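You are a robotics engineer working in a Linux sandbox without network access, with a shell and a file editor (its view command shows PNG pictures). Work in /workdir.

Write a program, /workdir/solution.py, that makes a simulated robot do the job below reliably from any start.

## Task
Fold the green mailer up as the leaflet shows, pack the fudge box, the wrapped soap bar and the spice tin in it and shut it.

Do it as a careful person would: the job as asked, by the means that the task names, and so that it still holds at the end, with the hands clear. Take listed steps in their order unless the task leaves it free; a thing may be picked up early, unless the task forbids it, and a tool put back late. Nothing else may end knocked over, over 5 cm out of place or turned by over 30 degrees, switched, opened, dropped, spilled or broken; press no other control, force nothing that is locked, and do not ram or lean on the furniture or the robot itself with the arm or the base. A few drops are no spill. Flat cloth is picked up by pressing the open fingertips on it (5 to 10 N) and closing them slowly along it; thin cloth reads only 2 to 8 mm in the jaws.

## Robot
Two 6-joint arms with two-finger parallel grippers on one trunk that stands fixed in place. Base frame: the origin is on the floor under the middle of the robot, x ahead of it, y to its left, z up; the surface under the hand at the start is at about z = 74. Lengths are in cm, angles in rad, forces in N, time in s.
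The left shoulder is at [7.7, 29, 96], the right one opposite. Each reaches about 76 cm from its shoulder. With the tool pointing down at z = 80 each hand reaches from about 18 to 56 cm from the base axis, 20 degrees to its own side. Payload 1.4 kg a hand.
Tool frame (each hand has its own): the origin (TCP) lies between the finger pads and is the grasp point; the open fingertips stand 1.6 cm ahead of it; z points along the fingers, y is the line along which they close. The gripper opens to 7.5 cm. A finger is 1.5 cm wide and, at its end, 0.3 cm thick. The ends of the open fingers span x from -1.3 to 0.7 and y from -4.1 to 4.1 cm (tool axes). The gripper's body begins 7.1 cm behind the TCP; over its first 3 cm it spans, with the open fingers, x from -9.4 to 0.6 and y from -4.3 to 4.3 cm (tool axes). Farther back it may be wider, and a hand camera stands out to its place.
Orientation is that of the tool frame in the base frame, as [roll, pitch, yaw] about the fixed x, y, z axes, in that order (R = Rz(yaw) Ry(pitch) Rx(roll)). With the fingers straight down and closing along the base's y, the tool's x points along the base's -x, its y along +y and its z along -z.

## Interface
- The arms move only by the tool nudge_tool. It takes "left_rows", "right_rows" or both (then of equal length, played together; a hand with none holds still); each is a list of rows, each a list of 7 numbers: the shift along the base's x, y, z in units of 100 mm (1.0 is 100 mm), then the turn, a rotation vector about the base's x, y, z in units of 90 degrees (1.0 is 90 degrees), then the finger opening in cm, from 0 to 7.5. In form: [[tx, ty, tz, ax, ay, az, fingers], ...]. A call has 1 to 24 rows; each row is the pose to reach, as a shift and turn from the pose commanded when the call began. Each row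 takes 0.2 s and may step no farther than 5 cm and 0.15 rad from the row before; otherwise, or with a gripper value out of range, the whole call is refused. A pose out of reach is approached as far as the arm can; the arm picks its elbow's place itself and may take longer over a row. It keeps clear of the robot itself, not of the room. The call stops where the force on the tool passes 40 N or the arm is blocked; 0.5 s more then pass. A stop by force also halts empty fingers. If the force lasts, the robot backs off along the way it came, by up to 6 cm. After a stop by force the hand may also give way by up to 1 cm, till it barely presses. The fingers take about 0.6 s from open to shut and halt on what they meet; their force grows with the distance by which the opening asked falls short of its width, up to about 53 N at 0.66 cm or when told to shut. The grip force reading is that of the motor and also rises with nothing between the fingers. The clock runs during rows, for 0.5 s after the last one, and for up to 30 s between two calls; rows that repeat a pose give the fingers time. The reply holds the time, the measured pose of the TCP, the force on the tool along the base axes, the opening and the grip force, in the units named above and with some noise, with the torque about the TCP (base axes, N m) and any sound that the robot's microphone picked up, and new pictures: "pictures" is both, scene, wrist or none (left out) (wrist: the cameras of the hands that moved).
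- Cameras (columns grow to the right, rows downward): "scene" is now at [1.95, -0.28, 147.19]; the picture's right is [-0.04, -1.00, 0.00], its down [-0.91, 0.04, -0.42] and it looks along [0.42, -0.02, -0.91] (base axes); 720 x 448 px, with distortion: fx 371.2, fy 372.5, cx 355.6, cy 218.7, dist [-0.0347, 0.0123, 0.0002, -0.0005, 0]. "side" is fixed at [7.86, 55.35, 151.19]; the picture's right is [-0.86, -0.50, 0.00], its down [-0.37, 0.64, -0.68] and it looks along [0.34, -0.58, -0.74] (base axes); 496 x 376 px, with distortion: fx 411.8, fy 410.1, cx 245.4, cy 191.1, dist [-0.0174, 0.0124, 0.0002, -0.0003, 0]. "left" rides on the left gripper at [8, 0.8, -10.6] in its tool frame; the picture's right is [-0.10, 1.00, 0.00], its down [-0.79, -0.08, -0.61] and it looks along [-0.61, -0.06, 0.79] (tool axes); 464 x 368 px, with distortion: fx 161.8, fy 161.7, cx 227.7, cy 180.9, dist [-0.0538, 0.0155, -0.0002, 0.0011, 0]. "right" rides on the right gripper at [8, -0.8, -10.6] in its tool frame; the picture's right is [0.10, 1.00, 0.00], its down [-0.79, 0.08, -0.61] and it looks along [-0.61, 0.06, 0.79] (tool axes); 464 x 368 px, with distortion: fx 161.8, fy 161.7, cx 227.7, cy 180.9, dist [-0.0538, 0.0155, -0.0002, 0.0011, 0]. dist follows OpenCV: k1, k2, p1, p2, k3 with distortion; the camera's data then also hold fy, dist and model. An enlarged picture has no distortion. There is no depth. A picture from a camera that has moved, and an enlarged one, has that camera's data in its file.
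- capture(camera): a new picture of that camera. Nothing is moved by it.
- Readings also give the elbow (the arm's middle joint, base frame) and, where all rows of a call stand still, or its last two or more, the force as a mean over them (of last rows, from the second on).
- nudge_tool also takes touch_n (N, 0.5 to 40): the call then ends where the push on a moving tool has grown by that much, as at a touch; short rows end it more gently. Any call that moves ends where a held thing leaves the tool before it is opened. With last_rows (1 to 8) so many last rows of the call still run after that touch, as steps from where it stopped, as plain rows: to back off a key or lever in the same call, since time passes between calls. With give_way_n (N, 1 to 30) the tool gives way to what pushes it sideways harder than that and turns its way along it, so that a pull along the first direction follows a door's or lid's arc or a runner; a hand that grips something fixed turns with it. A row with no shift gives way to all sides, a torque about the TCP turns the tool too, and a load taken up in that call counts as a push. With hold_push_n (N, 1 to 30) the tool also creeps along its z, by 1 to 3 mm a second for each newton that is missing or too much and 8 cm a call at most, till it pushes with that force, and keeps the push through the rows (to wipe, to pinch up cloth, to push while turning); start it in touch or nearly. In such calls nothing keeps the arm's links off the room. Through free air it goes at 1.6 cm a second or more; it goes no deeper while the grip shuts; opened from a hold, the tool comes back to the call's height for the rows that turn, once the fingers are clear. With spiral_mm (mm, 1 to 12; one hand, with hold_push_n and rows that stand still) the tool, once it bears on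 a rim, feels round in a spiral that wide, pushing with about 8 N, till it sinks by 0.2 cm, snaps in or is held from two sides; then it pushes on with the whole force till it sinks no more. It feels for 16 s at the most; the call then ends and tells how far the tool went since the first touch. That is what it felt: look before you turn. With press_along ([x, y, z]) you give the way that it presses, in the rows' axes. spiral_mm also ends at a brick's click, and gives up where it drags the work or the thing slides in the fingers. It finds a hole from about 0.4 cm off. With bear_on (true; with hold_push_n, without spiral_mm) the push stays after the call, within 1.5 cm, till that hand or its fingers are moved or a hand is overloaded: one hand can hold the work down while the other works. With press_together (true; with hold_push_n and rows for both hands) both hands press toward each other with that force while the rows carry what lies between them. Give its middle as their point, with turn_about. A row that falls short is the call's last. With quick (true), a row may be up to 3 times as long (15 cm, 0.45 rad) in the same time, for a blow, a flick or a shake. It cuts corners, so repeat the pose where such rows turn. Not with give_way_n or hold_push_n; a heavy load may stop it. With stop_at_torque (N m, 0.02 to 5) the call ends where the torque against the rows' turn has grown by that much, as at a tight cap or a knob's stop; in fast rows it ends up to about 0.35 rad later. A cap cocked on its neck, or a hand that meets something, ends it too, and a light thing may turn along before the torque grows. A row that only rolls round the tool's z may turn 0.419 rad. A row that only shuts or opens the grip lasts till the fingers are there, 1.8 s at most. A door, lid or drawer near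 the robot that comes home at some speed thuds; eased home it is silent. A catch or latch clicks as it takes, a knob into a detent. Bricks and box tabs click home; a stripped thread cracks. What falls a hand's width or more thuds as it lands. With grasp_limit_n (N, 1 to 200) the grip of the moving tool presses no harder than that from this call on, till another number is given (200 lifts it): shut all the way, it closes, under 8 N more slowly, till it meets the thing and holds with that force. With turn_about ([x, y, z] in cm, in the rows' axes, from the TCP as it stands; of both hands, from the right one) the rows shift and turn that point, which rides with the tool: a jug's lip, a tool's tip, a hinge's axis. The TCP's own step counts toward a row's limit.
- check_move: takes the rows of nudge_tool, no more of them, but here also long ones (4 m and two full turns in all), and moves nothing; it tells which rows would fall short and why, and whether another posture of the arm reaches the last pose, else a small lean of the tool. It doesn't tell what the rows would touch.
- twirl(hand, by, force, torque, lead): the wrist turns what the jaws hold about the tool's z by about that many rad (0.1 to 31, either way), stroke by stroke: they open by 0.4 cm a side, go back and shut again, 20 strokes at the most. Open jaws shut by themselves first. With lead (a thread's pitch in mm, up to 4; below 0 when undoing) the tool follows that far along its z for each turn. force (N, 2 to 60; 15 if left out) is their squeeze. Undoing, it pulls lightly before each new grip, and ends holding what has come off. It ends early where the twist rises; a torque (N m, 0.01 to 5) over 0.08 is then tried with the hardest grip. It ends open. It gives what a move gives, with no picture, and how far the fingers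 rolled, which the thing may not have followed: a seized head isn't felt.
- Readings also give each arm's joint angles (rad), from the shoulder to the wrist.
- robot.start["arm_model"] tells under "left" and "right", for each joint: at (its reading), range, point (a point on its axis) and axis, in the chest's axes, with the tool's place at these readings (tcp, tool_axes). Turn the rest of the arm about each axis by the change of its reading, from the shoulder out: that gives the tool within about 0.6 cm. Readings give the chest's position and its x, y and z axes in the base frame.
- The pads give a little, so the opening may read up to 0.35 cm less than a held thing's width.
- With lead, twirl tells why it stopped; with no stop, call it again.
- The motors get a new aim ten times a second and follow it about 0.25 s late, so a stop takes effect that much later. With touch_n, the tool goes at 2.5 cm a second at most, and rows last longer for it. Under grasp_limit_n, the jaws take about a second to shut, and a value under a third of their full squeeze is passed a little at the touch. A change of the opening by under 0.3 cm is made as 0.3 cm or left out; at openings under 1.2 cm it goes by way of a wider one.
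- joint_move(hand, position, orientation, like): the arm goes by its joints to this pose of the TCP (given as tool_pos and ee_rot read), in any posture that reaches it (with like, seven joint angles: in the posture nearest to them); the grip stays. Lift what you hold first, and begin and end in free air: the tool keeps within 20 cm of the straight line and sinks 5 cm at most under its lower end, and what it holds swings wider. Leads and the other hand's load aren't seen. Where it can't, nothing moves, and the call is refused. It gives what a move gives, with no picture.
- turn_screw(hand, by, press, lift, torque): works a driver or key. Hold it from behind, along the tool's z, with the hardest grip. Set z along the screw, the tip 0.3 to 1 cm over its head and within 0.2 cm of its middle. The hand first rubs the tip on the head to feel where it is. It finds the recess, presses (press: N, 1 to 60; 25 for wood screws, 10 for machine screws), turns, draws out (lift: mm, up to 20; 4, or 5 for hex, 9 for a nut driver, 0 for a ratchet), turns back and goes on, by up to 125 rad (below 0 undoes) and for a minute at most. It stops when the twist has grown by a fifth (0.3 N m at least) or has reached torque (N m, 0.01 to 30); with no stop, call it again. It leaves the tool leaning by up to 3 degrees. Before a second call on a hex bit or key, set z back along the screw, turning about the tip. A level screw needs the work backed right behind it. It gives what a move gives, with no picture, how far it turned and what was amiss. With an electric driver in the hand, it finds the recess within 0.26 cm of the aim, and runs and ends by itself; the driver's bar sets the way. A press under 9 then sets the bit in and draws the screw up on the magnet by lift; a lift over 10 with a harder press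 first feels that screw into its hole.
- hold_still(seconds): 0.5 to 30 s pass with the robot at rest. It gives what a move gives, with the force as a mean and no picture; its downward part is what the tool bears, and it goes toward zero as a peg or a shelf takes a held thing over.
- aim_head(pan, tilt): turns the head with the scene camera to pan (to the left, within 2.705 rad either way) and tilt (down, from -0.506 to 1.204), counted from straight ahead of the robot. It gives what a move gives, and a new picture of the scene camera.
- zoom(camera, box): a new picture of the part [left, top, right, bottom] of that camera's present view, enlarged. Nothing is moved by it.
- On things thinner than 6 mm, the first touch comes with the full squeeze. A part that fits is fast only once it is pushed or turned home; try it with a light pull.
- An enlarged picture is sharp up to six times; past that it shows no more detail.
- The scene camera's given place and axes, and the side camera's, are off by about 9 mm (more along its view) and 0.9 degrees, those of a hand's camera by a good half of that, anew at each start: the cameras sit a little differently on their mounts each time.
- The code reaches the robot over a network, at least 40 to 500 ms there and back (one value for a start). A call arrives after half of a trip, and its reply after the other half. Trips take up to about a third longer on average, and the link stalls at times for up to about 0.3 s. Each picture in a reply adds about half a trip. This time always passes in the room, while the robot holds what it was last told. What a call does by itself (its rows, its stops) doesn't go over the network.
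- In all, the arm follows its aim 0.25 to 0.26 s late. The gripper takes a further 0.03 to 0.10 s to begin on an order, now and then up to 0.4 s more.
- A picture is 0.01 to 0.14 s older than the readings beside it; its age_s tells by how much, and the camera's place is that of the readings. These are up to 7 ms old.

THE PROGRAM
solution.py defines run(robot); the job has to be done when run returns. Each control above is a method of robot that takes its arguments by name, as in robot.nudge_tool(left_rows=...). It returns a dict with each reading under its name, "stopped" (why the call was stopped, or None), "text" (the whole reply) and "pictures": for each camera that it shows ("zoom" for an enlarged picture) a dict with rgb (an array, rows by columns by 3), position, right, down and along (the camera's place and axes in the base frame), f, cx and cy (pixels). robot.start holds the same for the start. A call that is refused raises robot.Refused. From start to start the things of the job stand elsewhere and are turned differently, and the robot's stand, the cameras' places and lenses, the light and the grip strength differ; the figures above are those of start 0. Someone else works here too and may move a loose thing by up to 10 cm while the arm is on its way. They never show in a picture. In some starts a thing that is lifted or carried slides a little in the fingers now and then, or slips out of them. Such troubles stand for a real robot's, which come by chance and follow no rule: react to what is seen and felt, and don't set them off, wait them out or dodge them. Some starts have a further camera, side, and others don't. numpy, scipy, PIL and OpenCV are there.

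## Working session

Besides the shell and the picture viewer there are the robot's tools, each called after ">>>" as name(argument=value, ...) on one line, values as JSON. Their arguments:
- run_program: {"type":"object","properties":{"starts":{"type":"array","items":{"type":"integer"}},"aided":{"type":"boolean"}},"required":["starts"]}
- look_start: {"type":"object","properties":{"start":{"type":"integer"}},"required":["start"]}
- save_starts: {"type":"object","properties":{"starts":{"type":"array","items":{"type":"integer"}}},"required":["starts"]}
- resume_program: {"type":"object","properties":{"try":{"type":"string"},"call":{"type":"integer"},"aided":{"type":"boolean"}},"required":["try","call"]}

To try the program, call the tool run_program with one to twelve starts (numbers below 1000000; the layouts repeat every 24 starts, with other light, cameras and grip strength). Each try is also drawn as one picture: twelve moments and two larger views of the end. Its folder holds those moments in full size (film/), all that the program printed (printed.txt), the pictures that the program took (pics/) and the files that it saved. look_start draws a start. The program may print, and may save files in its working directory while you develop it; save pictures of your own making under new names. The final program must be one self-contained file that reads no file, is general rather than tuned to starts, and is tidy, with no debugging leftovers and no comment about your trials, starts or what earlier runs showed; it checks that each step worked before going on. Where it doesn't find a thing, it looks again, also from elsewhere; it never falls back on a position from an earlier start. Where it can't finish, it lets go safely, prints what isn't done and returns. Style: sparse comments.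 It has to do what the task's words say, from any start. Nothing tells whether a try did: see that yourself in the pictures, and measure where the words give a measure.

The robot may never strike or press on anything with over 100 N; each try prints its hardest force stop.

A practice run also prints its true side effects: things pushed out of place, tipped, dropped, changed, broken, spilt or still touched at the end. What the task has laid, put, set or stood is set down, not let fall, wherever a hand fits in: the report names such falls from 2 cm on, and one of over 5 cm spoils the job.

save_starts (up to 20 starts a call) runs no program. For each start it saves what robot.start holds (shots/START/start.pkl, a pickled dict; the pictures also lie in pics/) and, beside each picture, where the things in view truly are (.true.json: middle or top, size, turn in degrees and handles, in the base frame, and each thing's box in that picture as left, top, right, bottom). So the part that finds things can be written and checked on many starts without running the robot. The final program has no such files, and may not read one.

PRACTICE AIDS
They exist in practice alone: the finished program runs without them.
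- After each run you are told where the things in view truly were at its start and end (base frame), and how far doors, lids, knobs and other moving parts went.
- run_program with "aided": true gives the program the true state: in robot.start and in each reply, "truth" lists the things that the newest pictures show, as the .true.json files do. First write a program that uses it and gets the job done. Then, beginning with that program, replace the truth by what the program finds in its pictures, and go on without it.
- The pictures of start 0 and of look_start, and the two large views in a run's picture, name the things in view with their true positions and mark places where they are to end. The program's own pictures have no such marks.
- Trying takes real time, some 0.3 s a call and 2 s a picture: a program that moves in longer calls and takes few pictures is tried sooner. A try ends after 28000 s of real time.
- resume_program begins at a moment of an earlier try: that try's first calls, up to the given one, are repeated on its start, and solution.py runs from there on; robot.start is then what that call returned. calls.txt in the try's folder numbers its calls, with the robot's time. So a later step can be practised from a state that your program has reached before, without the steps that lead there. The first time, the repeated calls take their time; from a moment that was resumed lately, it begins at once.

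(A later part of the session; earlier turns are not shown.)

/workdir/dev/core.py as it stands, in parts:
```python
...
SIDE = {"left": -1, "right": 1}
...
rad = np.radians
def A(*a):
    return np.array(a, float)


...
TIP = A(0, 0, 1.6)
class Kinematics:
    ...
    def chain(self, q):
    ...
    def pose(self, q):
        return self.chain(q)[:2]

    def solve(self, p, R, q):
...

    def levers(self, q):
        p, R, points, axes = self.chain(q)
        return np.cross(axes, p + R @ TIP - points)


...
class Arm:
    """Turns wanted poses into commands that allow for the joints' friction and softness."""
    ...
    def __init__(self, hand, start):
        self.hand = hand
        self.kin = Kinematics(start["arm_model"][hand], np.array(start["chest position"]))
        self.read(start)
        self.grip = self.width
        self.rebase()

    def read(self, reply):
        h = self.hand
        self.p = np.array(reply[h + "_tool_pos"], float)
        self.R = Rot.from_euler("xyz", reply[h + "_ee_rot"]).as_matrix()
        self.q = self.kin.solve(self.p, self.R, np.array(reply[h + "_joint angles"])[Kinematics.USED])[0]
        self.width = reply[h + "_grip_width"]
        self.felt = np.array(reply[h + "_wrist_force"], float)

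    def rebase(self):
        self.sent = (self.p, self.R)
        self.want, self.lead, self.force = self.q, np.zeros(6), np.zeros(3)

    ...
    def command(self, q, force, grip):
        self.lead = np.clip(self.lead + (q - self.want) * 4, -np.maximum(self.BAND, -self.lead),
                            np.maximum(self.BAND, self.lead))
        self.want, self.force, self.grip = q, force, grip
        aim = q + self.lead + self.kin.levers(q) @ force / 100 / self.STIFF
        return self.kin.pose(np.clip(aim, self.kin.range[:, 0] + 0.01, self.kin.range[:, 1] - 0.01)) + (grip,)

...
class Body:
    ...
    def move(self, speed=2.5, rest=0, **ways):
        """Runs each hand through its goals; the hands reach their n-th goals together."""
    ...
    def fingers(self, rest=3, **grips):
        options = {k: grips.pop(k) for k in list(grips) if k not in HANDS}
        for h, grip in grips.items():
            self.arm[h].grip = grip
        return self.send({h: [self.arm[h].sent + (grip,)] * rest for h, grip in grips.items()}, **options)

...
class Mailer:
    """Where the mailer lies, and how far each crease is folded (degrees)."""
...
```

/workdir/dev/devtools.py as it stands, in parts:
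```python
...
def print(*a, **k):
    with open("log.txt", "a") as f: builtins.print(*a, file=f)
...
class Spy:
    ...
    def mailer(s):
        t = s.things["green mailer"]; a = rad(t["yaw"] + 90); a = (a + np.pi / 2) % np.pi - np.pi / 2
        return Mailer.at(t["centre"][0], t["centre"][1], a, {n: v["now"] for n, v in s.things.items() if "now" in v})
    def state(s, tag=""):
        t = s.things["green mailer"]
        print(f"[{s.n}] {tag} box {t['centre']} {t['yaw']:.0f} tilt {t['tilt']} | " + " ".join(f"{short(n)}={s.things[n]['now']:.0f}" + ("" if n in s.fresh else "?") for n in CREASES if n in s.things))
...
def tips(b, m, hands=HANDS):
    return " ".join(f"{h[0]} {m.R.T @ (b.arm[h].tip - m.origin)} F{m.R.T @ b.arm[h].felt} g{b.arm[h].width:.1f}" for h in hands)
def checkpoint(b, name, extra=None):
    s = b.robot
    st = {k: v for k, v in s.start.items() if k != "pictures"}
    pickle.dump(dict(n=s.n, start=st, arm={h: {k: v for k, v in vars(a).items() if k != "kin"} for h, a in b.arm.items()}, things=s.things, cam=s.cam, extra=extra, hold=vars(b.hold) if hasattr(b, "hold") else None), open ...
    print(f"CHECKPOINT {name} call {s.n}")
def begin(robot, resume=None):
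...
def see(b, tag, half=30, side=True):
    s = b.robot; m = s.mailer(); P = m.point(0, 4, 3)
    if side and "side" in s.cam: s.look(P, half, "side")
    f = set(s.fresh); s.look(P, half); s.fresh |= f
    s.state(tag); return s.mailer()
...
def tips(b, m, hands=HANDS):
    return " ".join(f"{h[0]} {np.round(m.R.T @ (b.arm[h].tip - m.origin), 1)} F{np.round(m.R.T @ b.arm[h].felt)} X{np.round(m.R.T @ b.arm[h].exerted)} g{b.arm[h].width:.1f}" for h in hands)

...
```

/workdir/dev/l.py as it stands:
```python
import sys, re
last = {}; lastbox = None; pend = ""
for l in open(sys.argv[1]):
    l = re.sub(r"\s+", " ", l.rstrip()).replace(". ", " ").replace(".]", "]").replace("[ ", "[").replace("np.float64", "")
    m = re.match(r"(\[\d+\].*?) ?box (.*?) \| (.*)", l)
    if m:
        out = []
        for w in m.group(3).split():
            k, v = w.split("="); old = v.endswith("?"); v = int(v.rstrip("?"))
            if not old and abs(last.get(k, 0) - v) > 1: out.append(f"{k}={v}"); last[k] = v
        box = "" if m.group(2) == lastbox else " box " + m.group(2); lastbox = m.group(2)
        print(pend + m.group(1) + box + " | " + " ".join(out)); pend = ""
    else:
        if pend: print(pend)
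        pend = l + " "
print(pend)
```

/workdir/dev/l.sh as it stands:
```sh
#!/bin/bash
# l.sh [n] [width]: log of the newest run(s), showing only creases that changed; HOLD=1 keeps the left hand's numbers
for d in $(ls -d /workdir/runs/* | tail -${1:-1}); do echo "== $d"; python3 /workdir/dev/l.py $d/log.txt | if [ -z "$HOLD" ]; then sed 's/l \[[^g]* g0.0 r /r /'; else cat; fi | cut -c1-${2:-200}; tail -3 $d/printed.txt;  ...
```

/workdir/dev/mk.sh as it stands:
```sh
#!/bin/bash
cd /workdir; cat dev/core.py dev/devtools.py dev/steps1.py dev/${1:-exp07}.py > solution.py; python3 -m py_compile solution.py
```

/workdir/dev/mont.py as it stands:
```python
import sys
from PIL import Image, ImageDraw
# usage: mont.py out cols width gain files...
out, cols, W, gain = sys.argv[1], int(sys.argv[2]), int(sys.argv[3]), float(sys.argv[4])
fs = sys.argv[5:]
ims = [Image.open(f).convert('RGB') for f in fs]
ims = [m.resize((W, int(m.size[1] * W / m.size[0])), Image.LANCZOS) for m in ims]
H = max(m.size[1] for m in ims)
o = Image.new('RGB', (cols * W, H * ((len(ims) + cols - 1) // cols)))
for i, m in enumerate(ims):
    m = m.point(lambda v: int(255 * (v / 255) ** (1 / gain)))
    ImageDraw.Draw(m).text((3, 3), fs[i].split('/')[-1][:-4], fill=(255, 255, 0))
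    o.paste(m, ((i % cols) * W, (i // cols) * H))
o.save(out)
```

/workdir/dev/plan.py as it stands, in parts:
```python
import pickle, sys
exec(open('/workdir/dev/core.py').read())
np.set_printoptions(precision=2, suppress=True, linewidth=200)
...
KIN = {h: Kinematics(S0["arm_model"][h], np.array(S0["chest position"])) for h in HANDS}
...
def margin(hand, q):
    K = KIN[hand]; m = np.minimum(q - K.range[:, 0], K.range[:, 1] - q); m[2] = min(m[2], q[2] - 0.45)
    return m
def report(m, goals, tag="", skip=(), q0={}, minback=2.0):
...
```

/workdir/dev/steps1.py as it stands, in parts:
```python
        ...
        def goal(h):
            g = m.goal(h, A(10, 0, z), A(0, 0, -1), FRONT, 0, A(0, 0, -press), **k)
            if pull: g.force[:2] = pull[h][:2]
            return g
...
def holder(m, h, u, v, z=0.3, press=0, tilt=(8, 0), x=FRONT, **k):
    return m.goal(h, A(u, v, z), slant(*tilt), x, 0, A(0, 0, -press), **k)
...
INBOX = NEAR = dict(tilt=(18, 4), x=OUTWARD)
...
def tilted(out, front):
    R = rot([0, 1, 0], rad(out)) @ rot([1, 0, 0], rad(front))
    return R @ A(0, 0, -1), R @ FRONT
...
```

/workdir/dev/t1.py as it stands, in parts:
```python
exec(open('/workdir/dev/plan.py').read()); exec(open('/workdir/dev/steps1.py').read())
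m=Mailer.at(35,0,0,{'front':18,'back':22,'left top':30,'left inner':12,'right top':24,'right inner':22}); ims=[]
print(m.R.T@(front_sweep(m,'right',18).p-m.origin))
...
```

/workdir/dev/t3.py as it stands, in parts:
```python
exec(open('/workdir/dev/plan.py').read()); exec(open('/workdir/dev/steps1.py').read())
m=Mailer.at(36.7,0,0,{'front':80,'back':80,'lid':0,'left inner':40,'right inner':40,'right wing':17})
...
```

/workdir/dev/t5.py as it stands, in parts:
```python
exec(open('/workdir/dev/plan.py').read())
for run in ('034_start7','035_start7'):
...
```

```bash
cd /workdir
cat >> dev/steps1.py <<'EOF'
def fold_side(b, m, h):
    def at(u, z, out, grip, fu=0, fz=0, by=-1):
        return m.goal(h, A(u, -0.6, z), *tilted(out, 27), grip, A(fu, 0, fz), at=A(0, by * grip / 2, 1.6))
    def tips2():
        a = b.arm[h]; return [np.round((A(SIDE[h], 1, 1) * (m.R.T @ (a.p + a.R @ A(0, k * SIDE[h] * a.width / 2, 1.6) - m.origin)))[::2], 1) for k in (1, -1)], np.round(m.R.T @ a.exerted), round(a.width, 1)
    b.move(speed=3, **{h: [at(23, 9, 40, 3.4), at(20.5, 4.5, 50, 3.4)]})
    for leg in ([(10.2, 7.0, 48, 3.4, -2, 0, 1)], [(9.6, 7.0, 45, 3.4, -7, -6, 1)], [(9.2, 6.9, 45, 3.4, -9, -11, 1)], [(8.7, 6.6, 45, 3.4, -8, -13, 1)], [(8.2, 6.1, 42, 3.2, -5, -12, 1)],
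                [(10.1, 3.6, 28, 3, -1.5, -7)], [(10.1, 3, 10, 2.6, -1, -5)], [(10.1, 2.2, 0, 2.2, 0, -3)], [(10.1, 2.2, 0, 1.3, 0, -2)] * 3, [(10.1, 2.2, 0, 0.6, 0, -2)] * 3):
        b.move(speed=0.5, **{h: [at(*p) for p in leg]}); print(*tips2()); b.robot.state()
    see(b, "pinched", 18); checkpoint(b, "pinched")
    b.move(speed=1, **{h: [at(10.1, 2.2, 0, 1), at(10.8, 2.2, 0, 2.5), at(10.8, 10, 0, 2.5)]})
EOF
cat > dev/exp07.py <<'EOF'

def run(robot):
    b, s, _ = begin(robot, ("047_start7", "lifted"))
    m = s.mailer()
    fold_side(b, m, "right"); m = see(b, "side", 18); checkpoint(b, "side")
EOF
dev/mk.sh; python3 - <<'EOF'
import json
T=json.load(open('/workdir/shots/7/pics/000_scene.true.json'))
T=T if isinstance(T,list) else T.get('things',T)
for t in T[:20]: print({k:v for k,v in t.items() if k in('name','size','pivot','centre','shut')})
EOF
```

```text
{'name': 'green mailer', 'centre': [36.7, -3.3, 74.1], 'size': [19.6, 11.3, 0.3]}
{'name': 'fudge box', 'centre': [35.0, -34.4, 75.0], 'size': [7.5, 4.5, 2.0]}
{'name': 'green mailer inside', 'size': [15.2, 8.6]}
{'name': 'wrapped soap bar', 'centre': [49.4, -33.0, 75.0], 'size': [7.0, 4.5, 2.0]}
{'name': 'spice tin', 'centre': [44.8, 30.7, 75.0], 'size': [5.0, 5.0, 2.0]}
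{'name': 'green mailer right front ear', 'centre': [37.0, -18.1, 74.1], 'pivot': [35.3, -16.2, 74.1]}
{'name': 'green mailer front wall', 'centre': [29.7, -8.5, 74.1], 'pivot': [32.1, -6.7, 74.1]}
{'name': 'green mailer right outer wall', 'centre': [44.4, -13.7, 74.1], 'pivot': [42.5, -11.2, 74.1]}
{'name': 'green mailer right wall top', 'centre': [46.4, -16.4, 74.1], 'pivot': [46.2, -16.1, 74.1]}
{'name': 'green mailer left outer wall', 'centre': [28.9, 7.0, 74.1], 'pivot': [30.8, 4.5, 74.1]}
{'name': 'green mailer left wall top', 'centre': [26.9, 9.7, 74.1], 'pivot': [27.1, 9.4, 74.1]}
{'name': 'green mailer right inner wall', 'centre': [48.4, -19.1, 74.1], 'pivot': [46.6, -16.6, 74.1]}
{'name': 'green mailer left front ear', 'centre': [22.6, 1.2, 74.1], 'pivot': [23.9, -1.0, 74.1]}
{'name': 'green mailer left inner wall', 'centre': [24.9, 12.4, 74.1], 'pivot': [26.7, 10.0, 74.1]}
{'name': 'green mailer left back ear', 'centre': [36.3, 11.4, 74.1], 'pivot': [38.0, 9.5, 74.1]}
{'name': 'green mailer back wall', 'centre': [43.6, 1.9, 74.1], 'pivot': [41.2, 0.0, 74.1]}
```

>>> resume_program(try="047_start7", call=124, aided=true)

```text
start 7: the program ran to its end; ended at 296 s after 16 calls; force stops 0; side effects: gift box is still touched; picture: runs/048_start7/film.png
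truly, at the start (base frame, cm): green mailer middle [36.7, -3.3, 74.1], turned -53.0 degrees; fudge box middle [35.0, -34.4, 75.0], turned -104.0 degrees; green mailer inside top [37.0, -3.1, 74.3], turned -53.0 degrees; wrapped soap bar middle [49.4, -33.0, 75.0], turned -94.0 degrees; spice tin middle [44.8, 30.7, 75.0], turned -104.0 degrees; green mailer right front ear middle [37.0, -18.1, 74.1], turned to -0.0 degrees (shut 90.0, open 0.0); green mailer front wall middle [29.7, -8.5, 74.1], turned to 0.0 degrees (shut 90.0, open 0.0); green mailer right outer wall middle [44.4, -13.7, 74.1], turned to -0.0 degrees (shut 90.0, open 0.0); green mailer right wall top middle [46.4, -16.4, 74.1], turned to 0.0 degrees (shut 90.0, open 0.0); green mailer left outer wall middle [28.9, 7.0, 74.1], turned to -0.0 degrees (shut 90.0, open 0.0); green mailer left wall top middle [26.9, 9.7, 74.1], turned to 0.0 degrees (shut 90.0, open 0.0); green mailer right inner wall middle [48.4, -19.1, 74.1], turned to 0.0 degrees (shut 90.0, open 0.0); green mailer left front ear middle [22.6, 1.2, 74.1], turned to -0.0 degrees (shut 90.0, open 0.0); green mailer left inner wall middle [24.9, 12.4, 74.1], turned to 0.0 degrees (shut 90.0, open 0.0); green mailer left back ear middle [36.3, 11.4, 74.1], turned to 0.0 degrees (shut 90.0, open 0.0); green mailer back wall middle [43.6, 1.9, 74.1], turned to -0.0 degrees (shut 90.0, open 0.0)
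truly, at the end (base frame, cm): green mailer middle [36.4, -0.8, 74.1], turned -88.0 degrees; fudge box middle [35.0, -34.4, 75.0], turned -104.0 degrees; green mailer inside top [36.8, -0.8, 74.3], turned -88.0 degrees; wrapped soap bar middle [49.4, -32.8, 75.0], turned -94.0 degrees; spice tin middle [44.8, 30.7, 75.0], turned -104.0 degrees; green mailer right inner wall middle [36.8, -12.0, 81.0], turned to 70.3 degrees (shut 90.0, open 0.0); green mailer left outer wall middle [35.9, 12.1, 74.1], turned to 0.0 degrees (shut 90.0, open 0.0); green mailer left front ear middle [29.4, 10.8, 77.0], turned to -13.1 degrees (shut 90.0, open 0.0); green mailer right wall top middle [36.9, -14.6, 79.2], turned to 29.8 degrees (shut 90.0, open 0.0); green mailer front wall middle [30.5, -1.1, 77.2], turned to 84.9 degrees (shut 90.0, open 0.0); green mailer right lid wing middle [43.1, -11.5, 85.8], turned to 15.6 degrees (shut 90.0, open 0.0); green mailer right front ear middle [33.3, -10.5, 77.3], turned to 89.3 degrees (shut 90.0, open 0.0); green mailer left back ear middle [42.4, 11.3, 77.0], turned to -13.8 degrees (shut 90.0, open 0.0); green mailer right outer wall middle [36.8, -12.6, 76.5], turned to 50.8 degrees (shut 90.0, open 0.0); green mailer back wall middle [42.3, -0.6, 77.2], turned to 84.4 degrees (shut 90.0, open 0.0); green mailer right back ear middle [40.2, -10.4, 77.3], turned to 85.1 degrees (shut 90.0, open 0.0)
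truly, parts that move: green mailer right front ear turns from 90 (shut) to 0 (open) degrees: -0 at the start, -13.3 to 172 on the way, 89.3 at the end; green mailer front wall turns from 90 (shut) to 0 (open) degrees: 0 at the start, 0 to 92.4 on the way, 84.9 at the end; green mailer right outer wall turns from 90 (shut) to 0 (open) degrees: -0 at the start, -0 to 92.5 on the way, 50.8 at the end; green mailer right wall top turns from 90 (shut) to 0 (open) degrees: 0 at the start, -1.5 to 57.8 on the way, 29.8 at the end; green mailer left outer wall turns from 90 (shut) to 0 (open) degrees: -0 at the start, -0 to -0 on the way, 0 at the end; green mailer left wall top turns from 90 (shut) to 0 (open) degrees: 0 at the start, 0 to 1.1 on the way, 1.1 at the end; green mailer right inner wall turns from 90 (shut) to 0 (open) degrees: 0 at the start, 0 to 123.1 on the way, 70.3 at the end; green mailer left front ear turns from 90 (shut) to 0 (open) degrees: -0 at the start, -13.3 to -0 on the way, -13.1 at the end
```

```bash
cd /workdir; dev/l.sh 1 220; ls runs/048_start7/pics/*.png | tail -4
```

```text
== /workdir/runs/048_start7
[array([10.1, 7.3]), array([12.3, 4.8])] [-3 1 -2] 3.3 [126] box [36.3, -0.8, 74.1] -88 tilt 0 | front=87 back=84 LFE=-13 LBE=-14 RO=90 RT=2 RI=29 RFE=90 RBE=90 RW=16
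[array([9.6, 7.2]), array([11.9, 4.8])] [-9 2 -9] 3.3 [127] | RT=13 RI=36 RFE=115 RBE=102
[array([8.8, 6.9]), array([11.1, 4.5])] [-6 -1 -9] 3.3 [128] | front=85 RO=92 RT=41 RI=48 RFE=126 RBE=120
[array([8.1, 5.6]), array([10.4, 3.3])] [2 -3 -3] 3.3 [129] | RO=89 RT=50 RI=78 RFE=90 RBE=89
[array([8.1, 4.7]), array([10.5, 2.7])] [1 -2 -3] 3.1 [130] | RO=86 RI=92
[array([7.8, 3.8]), array([10.5, 2.5])] [0 0 -2] 3.0 [131] | RI=100
[array([7.9, 2.5]), array([10.3, 2.1])] [0 1 -1] 2.4 [132] | RO=89 RT=48 RI=111
[array([8.2, 1.6]), array([10.4, 1.6])] [0 1 -1] 2.2 [133] box [36.4, -0.8, 74.1] -88 tilt 0 | RT=46 RI=120
[array([9 , 1.5]), array([10.4, 1.5])] [0 0 1] 1.4 [134] | RT=51 RI=123
[array([9.5, 1.5]), array([10.3, 1.5])] [1 0 1] 0.8 [135] | RT=57
[137] pinched | 
CHECKPOINT pinched call 137 [140] side | RO=51 RT=30 RI=70 RBE=85
CHECKPOINT side call 140 
runs/048_start7/pics/176_zoom.png
runs/048_start7/pics/177_zoom.png
runs/048_start7/pics/180_zoom.png
runs/048_start7/pics/181_zoom.png
```

```bash
cd /workdir; python3 - <<'EOF'
s=open('/workdir/dev/steps1.py').read()
i=s.rfind('def fold_side')
t=s[i:].replace("A(u, -0.6, z)","A(u, 0.3, z)").replace("[(9.2, 6.9, 45, 3.4, -9, -11, 1)], [(8.7, 6.6, 45, 3.4, -8, -13, 1)], [(8.2, 6.1, 42, 3.2, -5, -12, 1)],","[(9.3, 6.9, 45, 3.4, -9, -11, 1)], [(9.3, 6.8, 45, 3.4, -8, -16, 1)], [(9.3, 6.7, 45, 3.4, -7, -23, 1)] * 3, [(9.1, 6.6, 45, 3.4, -6, -23, 1)] * 3, [(8.4, 6.1, 42, 3.2, -3, -10, 1)],")
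open('/workdir/dev/steps1.py','w').write(s[:i]+t)
EOF
sed -i 's/print(\*tips2()); b.robot.state()/print(*tips2(), sorted(short(n) for n in b.robot.fresh if n in ("front", "back"))); b.robot.state()/' dev/steps1.py; dev/mk.sh
```

```text
(no output)
```

>>> resume_program(try="047_start7", call=124, aided=true)

```text
start 7: the program crashed; ended at 283 s after 8 calls; force stops 0; side effects: gift box is still touched; gift box right roll is still touched; gift box right inner is still touched; picture: runs/049_start7/film.png
truly, at the start (base frame, cm): green mailer middle [36.7, -3.3, 74.1], turned -53.0 degrees; fudge box middle [35.0, -34.4, 75.0], turned -104.0 degrees; green mailer inside top [37.0, -3.1, 74.3], turned -53.0 degrees; wrapped soap bar middle [49.4, -33.0, 75.0], turned -94.0 degrees; spice tin middle [44.8, 30.7, 75.0], turned -104.0 degrees; green mailer right front ear middle [37.0, -18.1, 74.1], turned to -0.0 degrees (shut 90.0, open 0.0); green mailer front wall middle [29.7, -8.5, 74.1], turned to 0.0 degrees (shut 90.0, open 0.0); green mailer right outer wall middle [44.4, -13.7, 74.1], turned to -0.0 degrees (shut 90.0, open 0.0); green mailer right wall top middle [46.4, -16.4, 74.1], turned to 0.0 degrees (shut 90.0, open 0.0); green mailer left outer wall middle [28.9, 7.0, 74.1], turned to -0.0 degrees (shut 90.0, open 0.0); green mailer left wall top middle [26.9, 9.7, 74.1], turned to 0.0 degrees (shut 90.0, open 0.0); green mailer right inner wall middle [48.4, -19.1, 74.1], turned to 0.0 degrees (shut 90.0, open 0.0); green mailer left front ear middle [22.6, 1.2, 74.1], turned to -0.0 degrees (shut 90.0, open 0.0); green mailer left inner wall middle [24.9, 12.4, 74.1], turned to 0.0 degrees (shut 90.0, open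 0.0); green mailer left back ear middle [36.3, 11.4, 74.1], turned to 0.0 degrees (shut 90.0, open 0.0); green mailer back wall middle [43.6, 1.9, 74.1], turned to -0.0 degrees (shut 90.0, open 0.0)
truly, at the end (base frame, cm): green mailer middle [36.3, -0.8, 74.1], turned -88.0 degrees; fudge box middle [35.0, -34.4, 75.0], turned -104.0 degrees; green mailer inside top [36.7, -0.8, 74.3], turned -88.0 degrees; wrapped soap bar middle [49.4, -32.8, 75.0], turned -94.0 degrees; spice tin middle [44.8, 30.7, 75.0], turned -104.0 degrees; green mailer right wall top middle [36.7, -10.0, 80.3], turned to 77.8 degrees (shut 90.0, open 0.0); green mailer right outer wall middle [36.7, -10.5, 77.2], turned to 92.9 degrees (shut 90.0, open 0.0); green mailer right inner wall middle [36.6, -6.7, 79.9], turned to 17.4 degrees (shut 90.0, open 0.0); green mailer right front ear middle [32.5, -8.7, 77.2], turned to 134.7 degrees (shut 90.0, open 0.0); green mailer right back ear middle [40.6, -8.6, 77.3], turned to 127.3 degrees (shut 90.0, open 0.0); green mailer left outer wall middle [35.9, 12.1, 74.1], turned to 0.0 degrees (shut 90.0, open 0.0); green mailer left front ear middle [29.4, 10.9, 77.0], turned to -13.2 degrees (shut 90.0, open 0.0); green mailer front wall middle [30.4, -1.0, 77.2], turned to 84.8 degrees (shut 90.0, open 0.0); green mailer right lid wing middle [43.1, -11.4, 85.8], turned to 15.7 degrees (shut 90.0, open 0.0); green mailer left back ear middle [42.5, 11.3, 77.0], turned to -13.8 degrees (shut 90.0, open 0.0); green mailer back wall middle [42.3, -0.6, 77.2], turned to 84.0 degrees (shut 90.0, open 0.0)
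truly, parts that move: green mailer right front ear turns from 90 (shut) to 0 (open) degrees: -0 at the start, -0 to 134.8 on the way, 134.7 at the end; green mailer front wall turns from 90 (shut) to 0 (open) degrees: 0 at the start, 0 to 87 on the way, 84.8 at the end; green mailer right outer wall turns from 90 (shut) to 0 (open) degrees: -0 at the start, -0 to 92.9 on the way, 92.9 at the end; green mailer right wall top turns from 90 (shut) to 0 (open) degrees: 0 at the start, 0 to 77.8 on the way, 77.8 at the end; green mailer left outer wall turns from 90 (shut) to 0 (open) degrees: -0 at the start, -0 to -0 on the way, 0 at the end; green mailer left wall top turns from 90 (shut) to 0 (open) degrees: 0 at the start, 0 to 1.1 on the way, 1.1 at the end; green mailer right inner wall turns from 90 (shut) to 0 (open) degrees: 0 at the start, 0 to 38.9 on the way, 17.4 at the end; green mailer left front ear turns from 90 (shut) to 0 (open) degrees: -0 at the start, -13.2 to -0 on the way, -13.2 at the end
Traceback (most recent call last):
  File "solution.py", line 735, in run
    fold_side(b, m, "right"); m = see(b, "side", 18); checkpoint(b, "side")
    ~~~~~~~~~^^^^^^^^^^^^^^^
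  File "solution.py", line 728, in fold_side
    b.move(speed=0.5, **{h: [at(*p) for p in leg]}); print(*tips2(), sorted(short(n) for n in b.robot.fresh if n in ("front", "back"))); b.robot.state()
    ~~~~~~^^^^^^^^^^^^^^^^^^^^^^^^^^^^^^^^^^^^^^^^^
  File "solution.py", line 195, in move
    return self.send({h: r + r[-1:] * rest for h, r in rows.items()}, **options)
           ~~~~~~~~~^^^^^^^^^^^^^^^^^^^^^^^^^^^^^^^^^^^^^^^^^^^^^^^^^^^^^^^^^^^^
  File "solution.py", line 421, in _strict
    see(b, "ABORT"); raise RuntimeError("stopped")
                     ^^^^^^^^^^^^^^^^^^^^^^^^^^^^^
RuntimeError: stopped
```

```bash
cd /workdir; dev/l.sh 1 220 | sed 's/array//g'; ls runs/049_start7/pics/*.png | tail -4
```

```text
== /workdir/runs/049_start7
[([10.2, 7.2]), ([12.3, 4.7])] [-3 1 -2] 3.3 ['back', 'front'] [126] box [36.3, -0.8, 74.1] -88 tilt 0 | front=87 back=84 LFE=-13 LBE=-14 RO=90 RT=3 RI=28 RFE=90 RBE=90 RW=16
[([9.7, 7.1]), ([12 , 4.7])] [-10 2 -9] 3.3 ['back', 'front'] [127] | RT=13 RI=36 RFE=115 RBE=102
[([9.3, 6.9]), ([11.6, 4.5])] [-10 1 -12] 3.3 ['back', 'front'] [128] | front=85 RO=93 RT=32 RI=39 RFE=134 RBE=127
[([9.1, 6.3]), ([11.5, 3.9])] [-5 -1 -12] 3.4 ['back', 'front'] [129] | RT=69 RI=30
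 >>[130] right hand out of reach, approached as far as the arm can: row 2 (row 2: the arm would meet the robot's body; short by 0.4 cm and 0.017 rad) [132] ABORT | RT=78 RI=18

    see(b, "ABORT"); raise RuntimeError("stopped")
                     ^^^^^^^^^^^^^^^^^^^^^^^^^^^^^
RuntimeError: stopped
runs/049_start7/pics/172_zoom.png
runs/049_start7/pics/173_zoom.png
```

```bash
cd /workdir; sed -i 's/\[(9.3, 6.7, 45, 3.4, -7, -23, 1)\] \* 3, \[(9.1, 6.6, 45, 3.4, -6, -23, 1)\] \* 3, \[(8.4, 6.1, 42, 3.2, -3, -10, 1)\],/[(9.2, 6.4, 45, 3.4, -6, -17, 1)] * 3, [(9, 6.3, 45, 3.4, -5, -15, 1)], [(8.2, 6.1, 42, 3.2, -3, -10, 1)],/' dev/steps1.py; dev/mk.sh; tail -12 dev/steps1.py | head -8
```

```text
    b.move(speed=1, **{h: [at(10.1, 2.2, 0, 1), at(10.8, 2.2, 0, 2.5), at(10.8, 10, 0, 2.5)]})
def fold_side(b, m, h):
    def at(u, z, out, grip, fu=0, fz=0, by=-1):
        return m.goal(h, A(u, 0.3, z), *tilted(out, 27), grip, A(fu, 0, fz), at=A(0, by * grip / 2, 1.6))
    def tips2():
        a = b.arm[h]; return [np.round((A(SIDE[h], 1, 1) * (m.R.T @ (a.p + a.R @ A(0, k * SIDE[h] * a.width / 2, 1.6) - m.origin)))[::2], 1) for k in (1, -1)], np.round(m.R.T @ a.exerted), round(a.width, 1)
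    b.move(speed=3, **{h: [at(23, 9, 40, 3.4), at(20.5, 4.5, 50, 3.4)]})
    for leg in ([(10.2, 7.0, 48, 3.4, -2, 0, 1)], [(9.6, 7.0, 45, 3.4, -7, -6, 1)], [(9.3, 6.9, 45, 3.4, -9, -11, 1)], [(9.3, 6.8, 45, 3.4, -8, -16, 1)], [(9.2, 6.4, 45, 3.4, -6, -17, 1)] * 3, [(9, 6.3, 45, 3.4, -5, -15, 1)], [(8.2, 6.1, 42, 3.2, -3, -10, 1)],
```

>>> resume_program(try="047_start7", call=124, aided=true)

```text
start 7: the program ran to its end; ended at 297 s after 18 calls; force stops 0; side effects: gift box is still touched; picture: runs/050_start7/film.png
truly, at the start (base frame, cm): green mailer middle [36.7, -3.3, 74.1], turned -53.0 degrees; fudge box middle [35.0, -34.4, 75.0], turned -104.0 degrees; green mailer inside top [37.0, -3.1, 74.3], turned -53.0 degrees; wrapped soap bar middle [49.4, -33.0, 75.0], turned -94.0 degrees; spice tin middle [44.8, 30.7, 75.0], turned -104.0 degrees; green mailer right front ear middle [37.0, -18.1, 74.1], turned to -0.0 degrees (shut 90.0, open 0.0); green mailer front wall middle [29.7, -8.5, 74.1], turned to 0.0 degrees (shut 90.0, open 0.0); green mailer right outer wall middle [44.4, -13.7, 74.1], turned to -0.0 degrees (shut 90.0, open 0.0); green mailer right wall top middle [46.4, -16.4, 74.1], turned to 0.0 degrees (shut 90.0, open 0.0); green mailer left outer wall middle [28.9, 7.0, 74.1], turned to -0.0 degrees (shut 90.0, open 0.0); green mailer left wall top middle [26.9, 9.7, 74.1], turned to 0.0 degrees (shut 90.0, open 0.0); green mailer right inner wall middle [48.4, -19.1, 74.1], turned to 0.0 degrees (shut 90.0, open 0.0); green mailer left front ear middle [22.6, 1.2, 74.1], turned to -0.0 degrees (shut 90.0, open 0.0); green mailer left inner wall middle [24.9, 12.4, 74.1], turned to 0.0 degrees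 (shut 90.0, open 0.0); green mailer left back ear middle [36.3, 11.4, 74.1], turned to 0.0 degrees (shut 90.0, open 0.0); green mailer back wall middle [43.6, 1.9, 74.1], turned to -0.0 degrees (shut 90.0, open 0.0)
truly, at the end (base frame, cm): green mailer middle [36.4, -0.8, 74.1], turned -88.0 degrees; fudge box middle [35.0, -34.4, 75.0], turned -104.0 degrees; green mailer inside top [36.8, -0.8, 74.3], turned -88.0 degrees; wrapped soap bar middle [49.4, -32.8, 75.0], turned -94.0 degrees; spice tin middle [44.8, 30.7, 75.0], turned -104.0 degrees; green mailer right inner wall middle [36.8, -11.6, 80.7], turned to 61.5 degrees (shut 90.0, open 0.0); green mailer left outer wall middle [35.9, 12.1, 74.1], turned to 0.0 degrees (shut 90.0, open 0.0); green mailer right lid wing middle [43.1, -11.4, 85.8], turned to 15.6 degrees (shut 90.0, open 0.0); green mailer right wall top middle [36.9, -14.5, 79.2], turned to 45.4 degrees (shut 90.0, open 0.0); green mailer left front ear middle [29.4, 10.8, 77.0], turned to -13.1 degrees (shut 90.0, open 0.0); green mailer front wall middle [30.5, -1.1, 77.2], turned to 84.8 degrees (shut 90.0, open 0.0); green mailer right front ear middle [33.3, -10.5, 77.3], turned to 88.9 degrees (shut 90.0, open 0.0); green mailer right back ear middle [40.2, -10.4, 77.3], turned to 85.1 degrees (shut 90.0, open 0.0); green mailer right outer wall middle [36.8, -12.6, 76.5], turned to 50.7 degrees (shut 90.0, open 0.0); green mailer left back ear middle [42.4, 11.3, 77.0], turned to -13.8 degrees (shut 90.0, open 0.0); green mailer back wall middle [42.3, -0.6, 77.2], turned to 84.4 degrees (shut 90.0, open 0.0)
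truly, parts that move: green mailer right front ear turns from 90 (shut) to 0 (open) degrees: -0 at the start, -0 to 123.8 on the way, 88.9 at the end; green mailer front wall turns from 90 (shut) to 0 (open) degrees: 0 at the start, 0 to 87 on the way, 84.8 at the end; green mailer right outer wall turns from 90 (shut) to 0 (open) degrees: -0 at the start, -0 to 92.4 on the way, 50.7 at the end; green mailer right wall top turns from 90 (shut) to 0 (open) degrees: 0 at the start, 0 to 85.7 on the way, 45.4 at the end; green mailer left outer wall turns from 90 (shut) to 0 (open) degrees: -0 at the start, -0 to -0 on the way, 0 at the end; green mailer left wall top turns from 90 (shut) to 0 (open) degrees: 0 at the start, 0 to 1.1 on the way, 1.1 at the end; green mailer right inner wall turns from 90 (shut) to 0 (open) degrees: 0 at the start, 0 to 112 on the way, 61.5 at the end; green mailer left front ear turns from 90 (shut) to 0 (open) degrees: -0 at the start, -13.2 to -0 on the way, -13.1 at the end
```

```bash
cd /workdir; dev/l.sh 1 220 | sed 's/array//g'; ls runs/050_start7/pics/*.png | tail -4
```

```text
== /workdir/runs/050_start7
[([10 , 7.3]), ([12.2, 4.9])] [-3 1 -2] 3.3 ['back', 'front'] [126] box [36.3, -0.8, 74.1] -88 tilt 0 | front=87 back=84 LFE=-13 LBE=-14 RO=90 RT=3 RI=29 RFE=90 RBE=90 RW=16
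[([9.6, 7.2]), ([11.9, 4.9])] [-9 2 -9] 3.3 ['back', 'front'] [127] | RT=13 RI=38 RFE=109 RBE=100
[([9.2, 6.9]), ([11.5, 4.6])] [-9 0 -11] 3.3 ['back', 'front'] [128] | front=85 RO=92 RT=36 RI=44 RFE=124 RBE=118
[([8.7, 5.5]), ([11.1, 3.1])] [3 -5 -3] 3.4 ['back', 'front'] [129] | RO=86 RT=64 RI=72 RFE=89 RBE=89
[([8.6, 5.1]), ([11.1, 2.8])] [4 -4 -5] 3.4 ['back', 'front'] [130] | RT=68
[([8.6, 5.1]), ([11 , 2.7])] [4 -3 -5] 3.4 ['back', 'front'] [131] | 
[([8.2, 5 ]), ([10.7, 2.8])] [1 -1 -4] 3.3 ['back', 'front'] [132] | RI=70
[([7.7, 3.9]), ([10.4, 2.5])] [0 -0 -2] 3.0 ['back', 'front'] [133] | RT=73 RI=74
[([7.9, 2.6]), ([10.3, 2.2])] [-0 1 -2] 2.4 ['back', 'front'] [134] | RO=88 RT=81 RI=78
[([8.1, 1.8]), ([10.3, 1.8])] [0 1 -3] 2.2 ['back', 'front'] [135] | RT=86 RI=80
[([9.1, 1.8]), ([10.4, 1.8])] [0 1 -1] 1.3 ['back', 'front'] [136] box [36.4, -0.8, 74.1] -88 tilt 0 | RO=90 RT=69 RI=106 RFE=92 RBE=92
[([9.5, 1.8]), ([10.3, 1.8])] [0 1 -2] 0.9 ['back', 'front'] [137] | RI=112 RFE=90 RBE=90
[139] pinched | 
CHECKPOINT pinched call 139 [142] side | RO=51 RT=45 RI=62 RBE=85
CHECKPOINT side call 142 
runs/050_start7/pics/179_zoom.png
runs/050_start7/pics/180_zoom.png
runs/050_start7/pics/182_zoom.png
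runs/050_start7/pics/183_zoom.png
```

```bash
cd /workdir
python3 - <<'EOF'
s=open('/workdir/dev/core.py').read()
s=s.replace('''    def levers(self, q):
        p, R, points, axes = self.chain(q)
        return np.cross(axes, p + R @ TIP - points)''','''    def levers(self, q, at=TIP):
        p, R, points, axes = self.chain(q)
        return np.cross(axes, p + R @ at - points)''')
s=s.replace("aim = q + self.lead + self.kin.levers(q) @ force","aim = q + self.lead + self.kin.levers(q, self.contact) @ force")
s=s.replace("        self.grip = self.width\n        self.rebase()","        self.grip, self.contact = self.width, TIP\n        self.rebase()")
open('/workdir/dev/core.py','w').write(s)
EOF
cat > dev/t3.py <<'EOF'
exec(open('/workdir/dev/plan.py').read()); exec(open('/workdir/dev/steps1.py').read())
def cmd(h,g,at=TIP):
    K=KIN[h]; q,e=K.solve(g.p,g.R,K.at); qa=q+K.levers(q,at)@g.force/100/Arm.STIFF; p,R=K.pose(qa)
    cam=lambda p,R:p+R@A(8.7,-0.8*SIDE[h],-11.7)
    return f"ik {e:.1f} mar {margin(h,q).min():.2f} cam {cam(g.p,g.R)} cmd cam {cam(p,R)} tcp {p}"
m=Mailer.at(36.4,-0.8,rad(2),{'front':85,'back':85,'left inner':40,'right inner':110,'right top':70,'right outer':90,'right wing':17,'right front ear':90,'right back ear':90})
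def at(u,v,z,out,fr,grip,fu=0,fz=0,by=-1): return m.goal('right',A(u,v,z),*tilted(out,fr),grip,A(fu,0,fz),at=A(0,by*grip/2,1.6))
print('ok 14', cmd('right',at(9.95,-0.6,2.2,0,27,0.9,0,-14)))
print('fail ~20', cmd('right',at(9.95,-0.6,2.2,0,27,0.9,0,-20)))
print('ok', cmd('right',at(9.2,0.3,6.4,45,27,3.4,-6,-17,1)))
print('fail', cmd('right',at(9.3,0.3,6.7,45,27,3.4,-7,-23,1)))
for fr in (45,50,55):
    g=at(10,3.2,1.5,0,fr,1,0,-20); print('palm',fr,cmd('right',g,A(0.6,0,-7.1)))
    report(m,{'left':holder(m,'left',5.5,-0.7,**INBOX),'right':g},skip=('right inner','right outer','right top'))
EOF
python3 dev/t3.py
```

```text
ok 14 ik 0.0 mar 0.82 cam [ 22.38 -11.6   84.1 ] cmd cam [ 19.28 -13.68  83.31] tcp [ 31.01 -12.99  74.64]
fail ~20 ik 0.0 mar 0.82 cam [ 22.38 -11.6   84.1 ] cmd cam [ 17.99 -14.55  83.19] tcp [ 29.06 -14.18  73.67]
ok ik 0.0 mar 0.51 cam [ 23.5  -17.82  84.22] cmd cam [ 19.01 -18.82  83.05] tcp [ 30.44 -13.96  75.36]
fail ik 0.0 mar 0.51 cam [ 23.5  -17.92  84.52] cmd cam [ 17.42 -19.45  83.11] tcp [ 28.13 -15.12  74.17]
palm 45 ik 0.0 mar 0.66 cam [ 24.41 -11.52  78.75] cmd cam [ 19.55 -15.18  77.23] tcp [ 33.05 -14.24  71.75]
 | l ik0.0 j2:1.07 tab6.3 x29..40 front:1.5,left front ear:1.8 | r ik0.0 j2:0.66 tab2.6 x22..41 right front ear:0.3,right back ear:0.3 | hands 3.6
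palm 50 ik 0.0 mar 0.59 cam [ 24.19 -11.53  77.38] cmd cam [ 19.03 -15.59  75.84] tcp [ 32.88 -14.42  71.35]
 | l ik0.0 j2:1.07 tab6.3 x29..40 front:1.5,left front ear:1.8 | r ik0.0 j2:0.59 tab1.2 x20..40 right front ear:0.3,right back ear:0.3 | hands 3.6
palm 55 ik 0.0 mar 0.53 cam [ 24.08 -11.54  76.  ] cmd cam [ 18.74 -15.96  74.36] tcp [ 32.86 -14.53  70.94]
 | l ik0.0 j2:1.07 tab6.3 x29..40 front:1.5,left front ear:1.8 | r ik0.0 j2:0.53 tab-0.2 x19..40 right front ear:0.3,right back ear:0.3 | hands 3.6
```

```bash
cd /workdir; cat >> dev/steps1.py <<'EOF'
PALM = A(0.6, 0, -7.1)
def seat(b, m, h):
    def at(v, z, tilt, grip, fz=0): return m.goal(h, A(9.55, v, z), *tilted(0, tilt), grip, A(0, 0, fz))
    def show():
        a = b.arm[h]; print("palm", np.round(m.R.T @ (a.p + a.R @ PALM - m.origin), 1), tips(b, m), b.reply[h + "_gripper_force"]); b.robot.state()
    b.fingers(**{h: 1.5})
    b.move(speed=1, **{h: [at(1.5, 2.5, 38, 1.5), at(3.2, 2.5, 49, 1.5)]}); show()
    b.arm[h].contact = PALM
    b.fingers(**{h: 1.2}); show()
    for fz, grip in ((-6, 1.2), (-13, 1.2), (-20, 1.2), (-20, 0.6), (-20, 1.2)):
        b.move(speed=1, rest=4, **{h: [at(3.2, 1.4, 49, grip, fz)]}); show()
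    see(b, "seated", 18)
    b.move(speed=1, **{h: [at(3.2, 1.6, 49, 1.2)]}); b.arm[h].contact = TIP
    b.fingers(**{h: 2.5})
    b.move(speed=1.5, **{h: [at(0, 4, 35, 2.5), at(-2, 10, 30, 2.5)]})
EOF
cat > dev/exp07.py <<'EOF'

def run(robot):
    b, s, _ = begin(robot, ("050_start7", "pinched"))
    m = s.mailer()
    seat(b, m, "right"); m = see(b, "side", 18); checkpoint(b, "side")
EOF
dev/mk.sh
```

```text
(no output)
```

>>> resume_program(try="050_start7", call=139, aided=true)

```text
start 7: the program ran to its end; ended at 318 s after 15 calls; force stops 0; side effects: gift box is still touched; picture: runs/051_start7/film.png
truly, at the start (base frame, cm): green mailer middle [36.7, -3.3, 74.1], turned -53.0 degrees; fudge box middle [35.0, -34.4, 75.0], turned -104.0 degrees; green mailer inside top [37.0, -3.1, 74.3], turned -53.0 degrees; wrapped soap bar middle [49.4, -33.0, 75.0], turned -94.0 degrees; spice tin middle [44.8, 30.7, 75.0], turned -104.0 degrees; green mailer right front ear middle [37.0, -18.1, 74.1], turned to -0.0 degrees (shut 90.0, open 0.0); green mailer front wall middle [29.7, -8.5, 74.1], turned to 0.0 degrees (shut 90.0, open 0.0); green mailer right outer wall middle [44.4, -13.7, 74.1], turned to -0.0 degrees (shut 90.0, open 0.0); green mailer right wall top middle [46.4, -16.4, 74.1], turned to 0.0 degrees (shut 90.0, open 0.0); green mailer left outer wall middle [28.9, 7.0, 74.1], turned to -0.0 degrees (shut 90.0, open 0.0); green mailer left wall top middle [26.9, 9.7, 74.1], turned to 0.0 degrees (shut 90.0, open 0.0); green mailer right inner wall middle [48.4, -19.1, 74.1], turned to 0.0 degrees (shut 90.0, open 0.0); green mailer left front ear middle [22.6, 1.2, 74.1], turned to -0.0 degrees (shut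 90.0, open 0.0); green mailer left inner wall middle [24.9, 12.4, 74.1], turned to 0.0 degrees (shut 90.0, open 0.0); green mailer left back ear middle [36.3, 11.4, 74.1], turned to 0.0 degrees (shut 90.0, open 0.0); green mailer back wall middle [43.6, 1.9, 74.1], turned to -0.0 degrees (shut 90.0, open 0.0)
truly, at the end (base frame, cm): green mailer middle [36.4, -0.8, 74.1], turned -88.0 degrees; fudge box middle [35.0, -34.4, 75.0], turned -104.0 degrees; green mailer inside top [36.8, -0.8, 74.3], turned -88.0 degrees; wrapped soap bar middle [49.4, -32.8, 75.0], turned -94.0 degrees; spice tin middle [44.8, 30.7, 75.0], turned -104.0 degrees; green mailer right wall top middle [36.8, -10.3, 80.2], turned to 91.5 degrees (shut 90.0, open 0.0); green mailer left outer wall middle [35.9, 12.1, 74.1], turned to 0.0 degrees (shut 90.0, open 0.0); green mailer left front ear middle [29.6, 10.8, 77.0], turned to -13.1 degrees (shut 90.0, open 0.0); green mailer front wall middle [30.7, -1.1, 77.2], turned to 88.0 degrees (shut 90.0, open 0.0); green mailer right front ear middle [33.6, -10.5, 77.1], turned to 89.5 degrees (shut 90.0, open 0.0); green mailer right lid wing middle [42.4, -11.5, 85.8], turned to 15.6 degrees (shut 90.0, open 0.0); green mailer right inner wall middle [36.8, -10.0, 77.2], turned to 87.8 degrees (shut 90.0, open 0.0); green mailer right outer wall middle [36.8, -10.7, 77.2], turned to 89.5 degrees (shut 90.0, open 0.0); green mailer left back ear middle [42.3, 11.3, 77.0], turned to -13.8 degrees (shut 90.0, open 0.0); green mailer back wall middle [42.2, -0.6, 77.2], turned to 88.0 degrees (shut 90.0, open 0.0); green mailer left wall top middle [35.7, 15.4, 74.2], turned to 1.1 degrees (shut 90.0, open 0.0)
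truly, parts that move: green mailer right front ear turns from 90 (shut) to 0 (open) degrees: -0 at the start, -0 to 123.8 on the way, 89.5 at the end; green mailer front wall turns from 90 (shut) to 0 (open) degrees: 0 at the start, 0 to 88 on the way, 88 at the end; green mailer right outer wall turns from 90 (shut) to 0 (open) degrees: -0 at the start, -0 to 92.4 on the way, 89.5 at the end; green mailer right wall top turns from 90 (shut) to 0 (open) degrees: 0 at the start, 0 to 92.2 on the way, 91.5 at the end; green mailer left outer wall turns from 90 (shut) to 0 (open) degrees: -0 at the start, -0 to -0 on the way, 0 at the end; green mailer left wall top turns from 90 (shut) to 0 (open) degrees: 0 at the start, 0 to 1.1 on the way, 1.1 at the end; green mailer right inner wall turns from 90 (shut) to 0 (open) degrees: 0 at the start, 0 to 112 on the way, 87.8 at the end; green mailer left front ear turns from 90 (shut) to 0 (open) degrees: -0 at the start, -13.2 to -0 on the way, -13.1 at the end
```

```bash
cd /workdir; dev/l.sh 1 220 | sed 's/array//g'; ls runs/051_start7/pics/*.png | tail -4
```

```text
== /workdir/runs/051_start7
palm [9.7 -4.3 7.4] r [9.6 2.5 1.9] F[-1 0 1] X[0 1 0] g1.5 0.5 [141] box [36.4, -0.8, 74.1] -88 tilt 0 | front=85 back=84 LFE=-13 LBE=-14 RO=90 RT=70 RI=105 RFE=90 RBE=90 RW=16
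palm [9.7 -4.1 7.5] r [9.6 2.8 2.2] F[1 -0 1] X[0 1 -0] g1.1 2.7 [142] | RI=109
 >>[143] heard: click, click 
palm [9.7 -4 6.7] r [9.8 3 1.5] F[0 -4 11] X[-1 3 -9] g1.0 0.6 [143] | front=88 back=88 RT=81 RI=99
palm [9.8 -4 6.6] r [9.9 3 1.4] F[-0 -3 17] X[-1 2 -15] g1.0 0.6 [144] | RT=83 RI=97
palm [10 -4.2 6.4] r [10.1 2.8 1.1] F[-1 -2 22] X[-1 1 -21] g1.0 0.0 [145] | RT=92 RI=89
palm [10 -4.1 6.4] r [10.1 2.8 1.2] F[1 -2 24] X[-1 1 -21] g0.9 34.7 [146] | 
palm [9.9 -4.1 6.4] r [10 2.9 1.1] F[-1 -1 21] X[-1 1 -21] g1.2 0.1 [147] | RI=87
[149] seated | 
[154] side | 
CHECKPOINT side call 154 
runs/051_start7/pics/191_zoom.png
runs/051_start7/pics/192_zoom.png
runs/051_start7/pics/197_zoom.png
runs/051_start7/pics/198_zoom.png
```

```bash
cd /workdir
python3 dev/mont.py pics/m.png 2 640 1.5 runs/051_start7/pics/{191,192,197,198}_zoom.png
```

```text
(no output)
```

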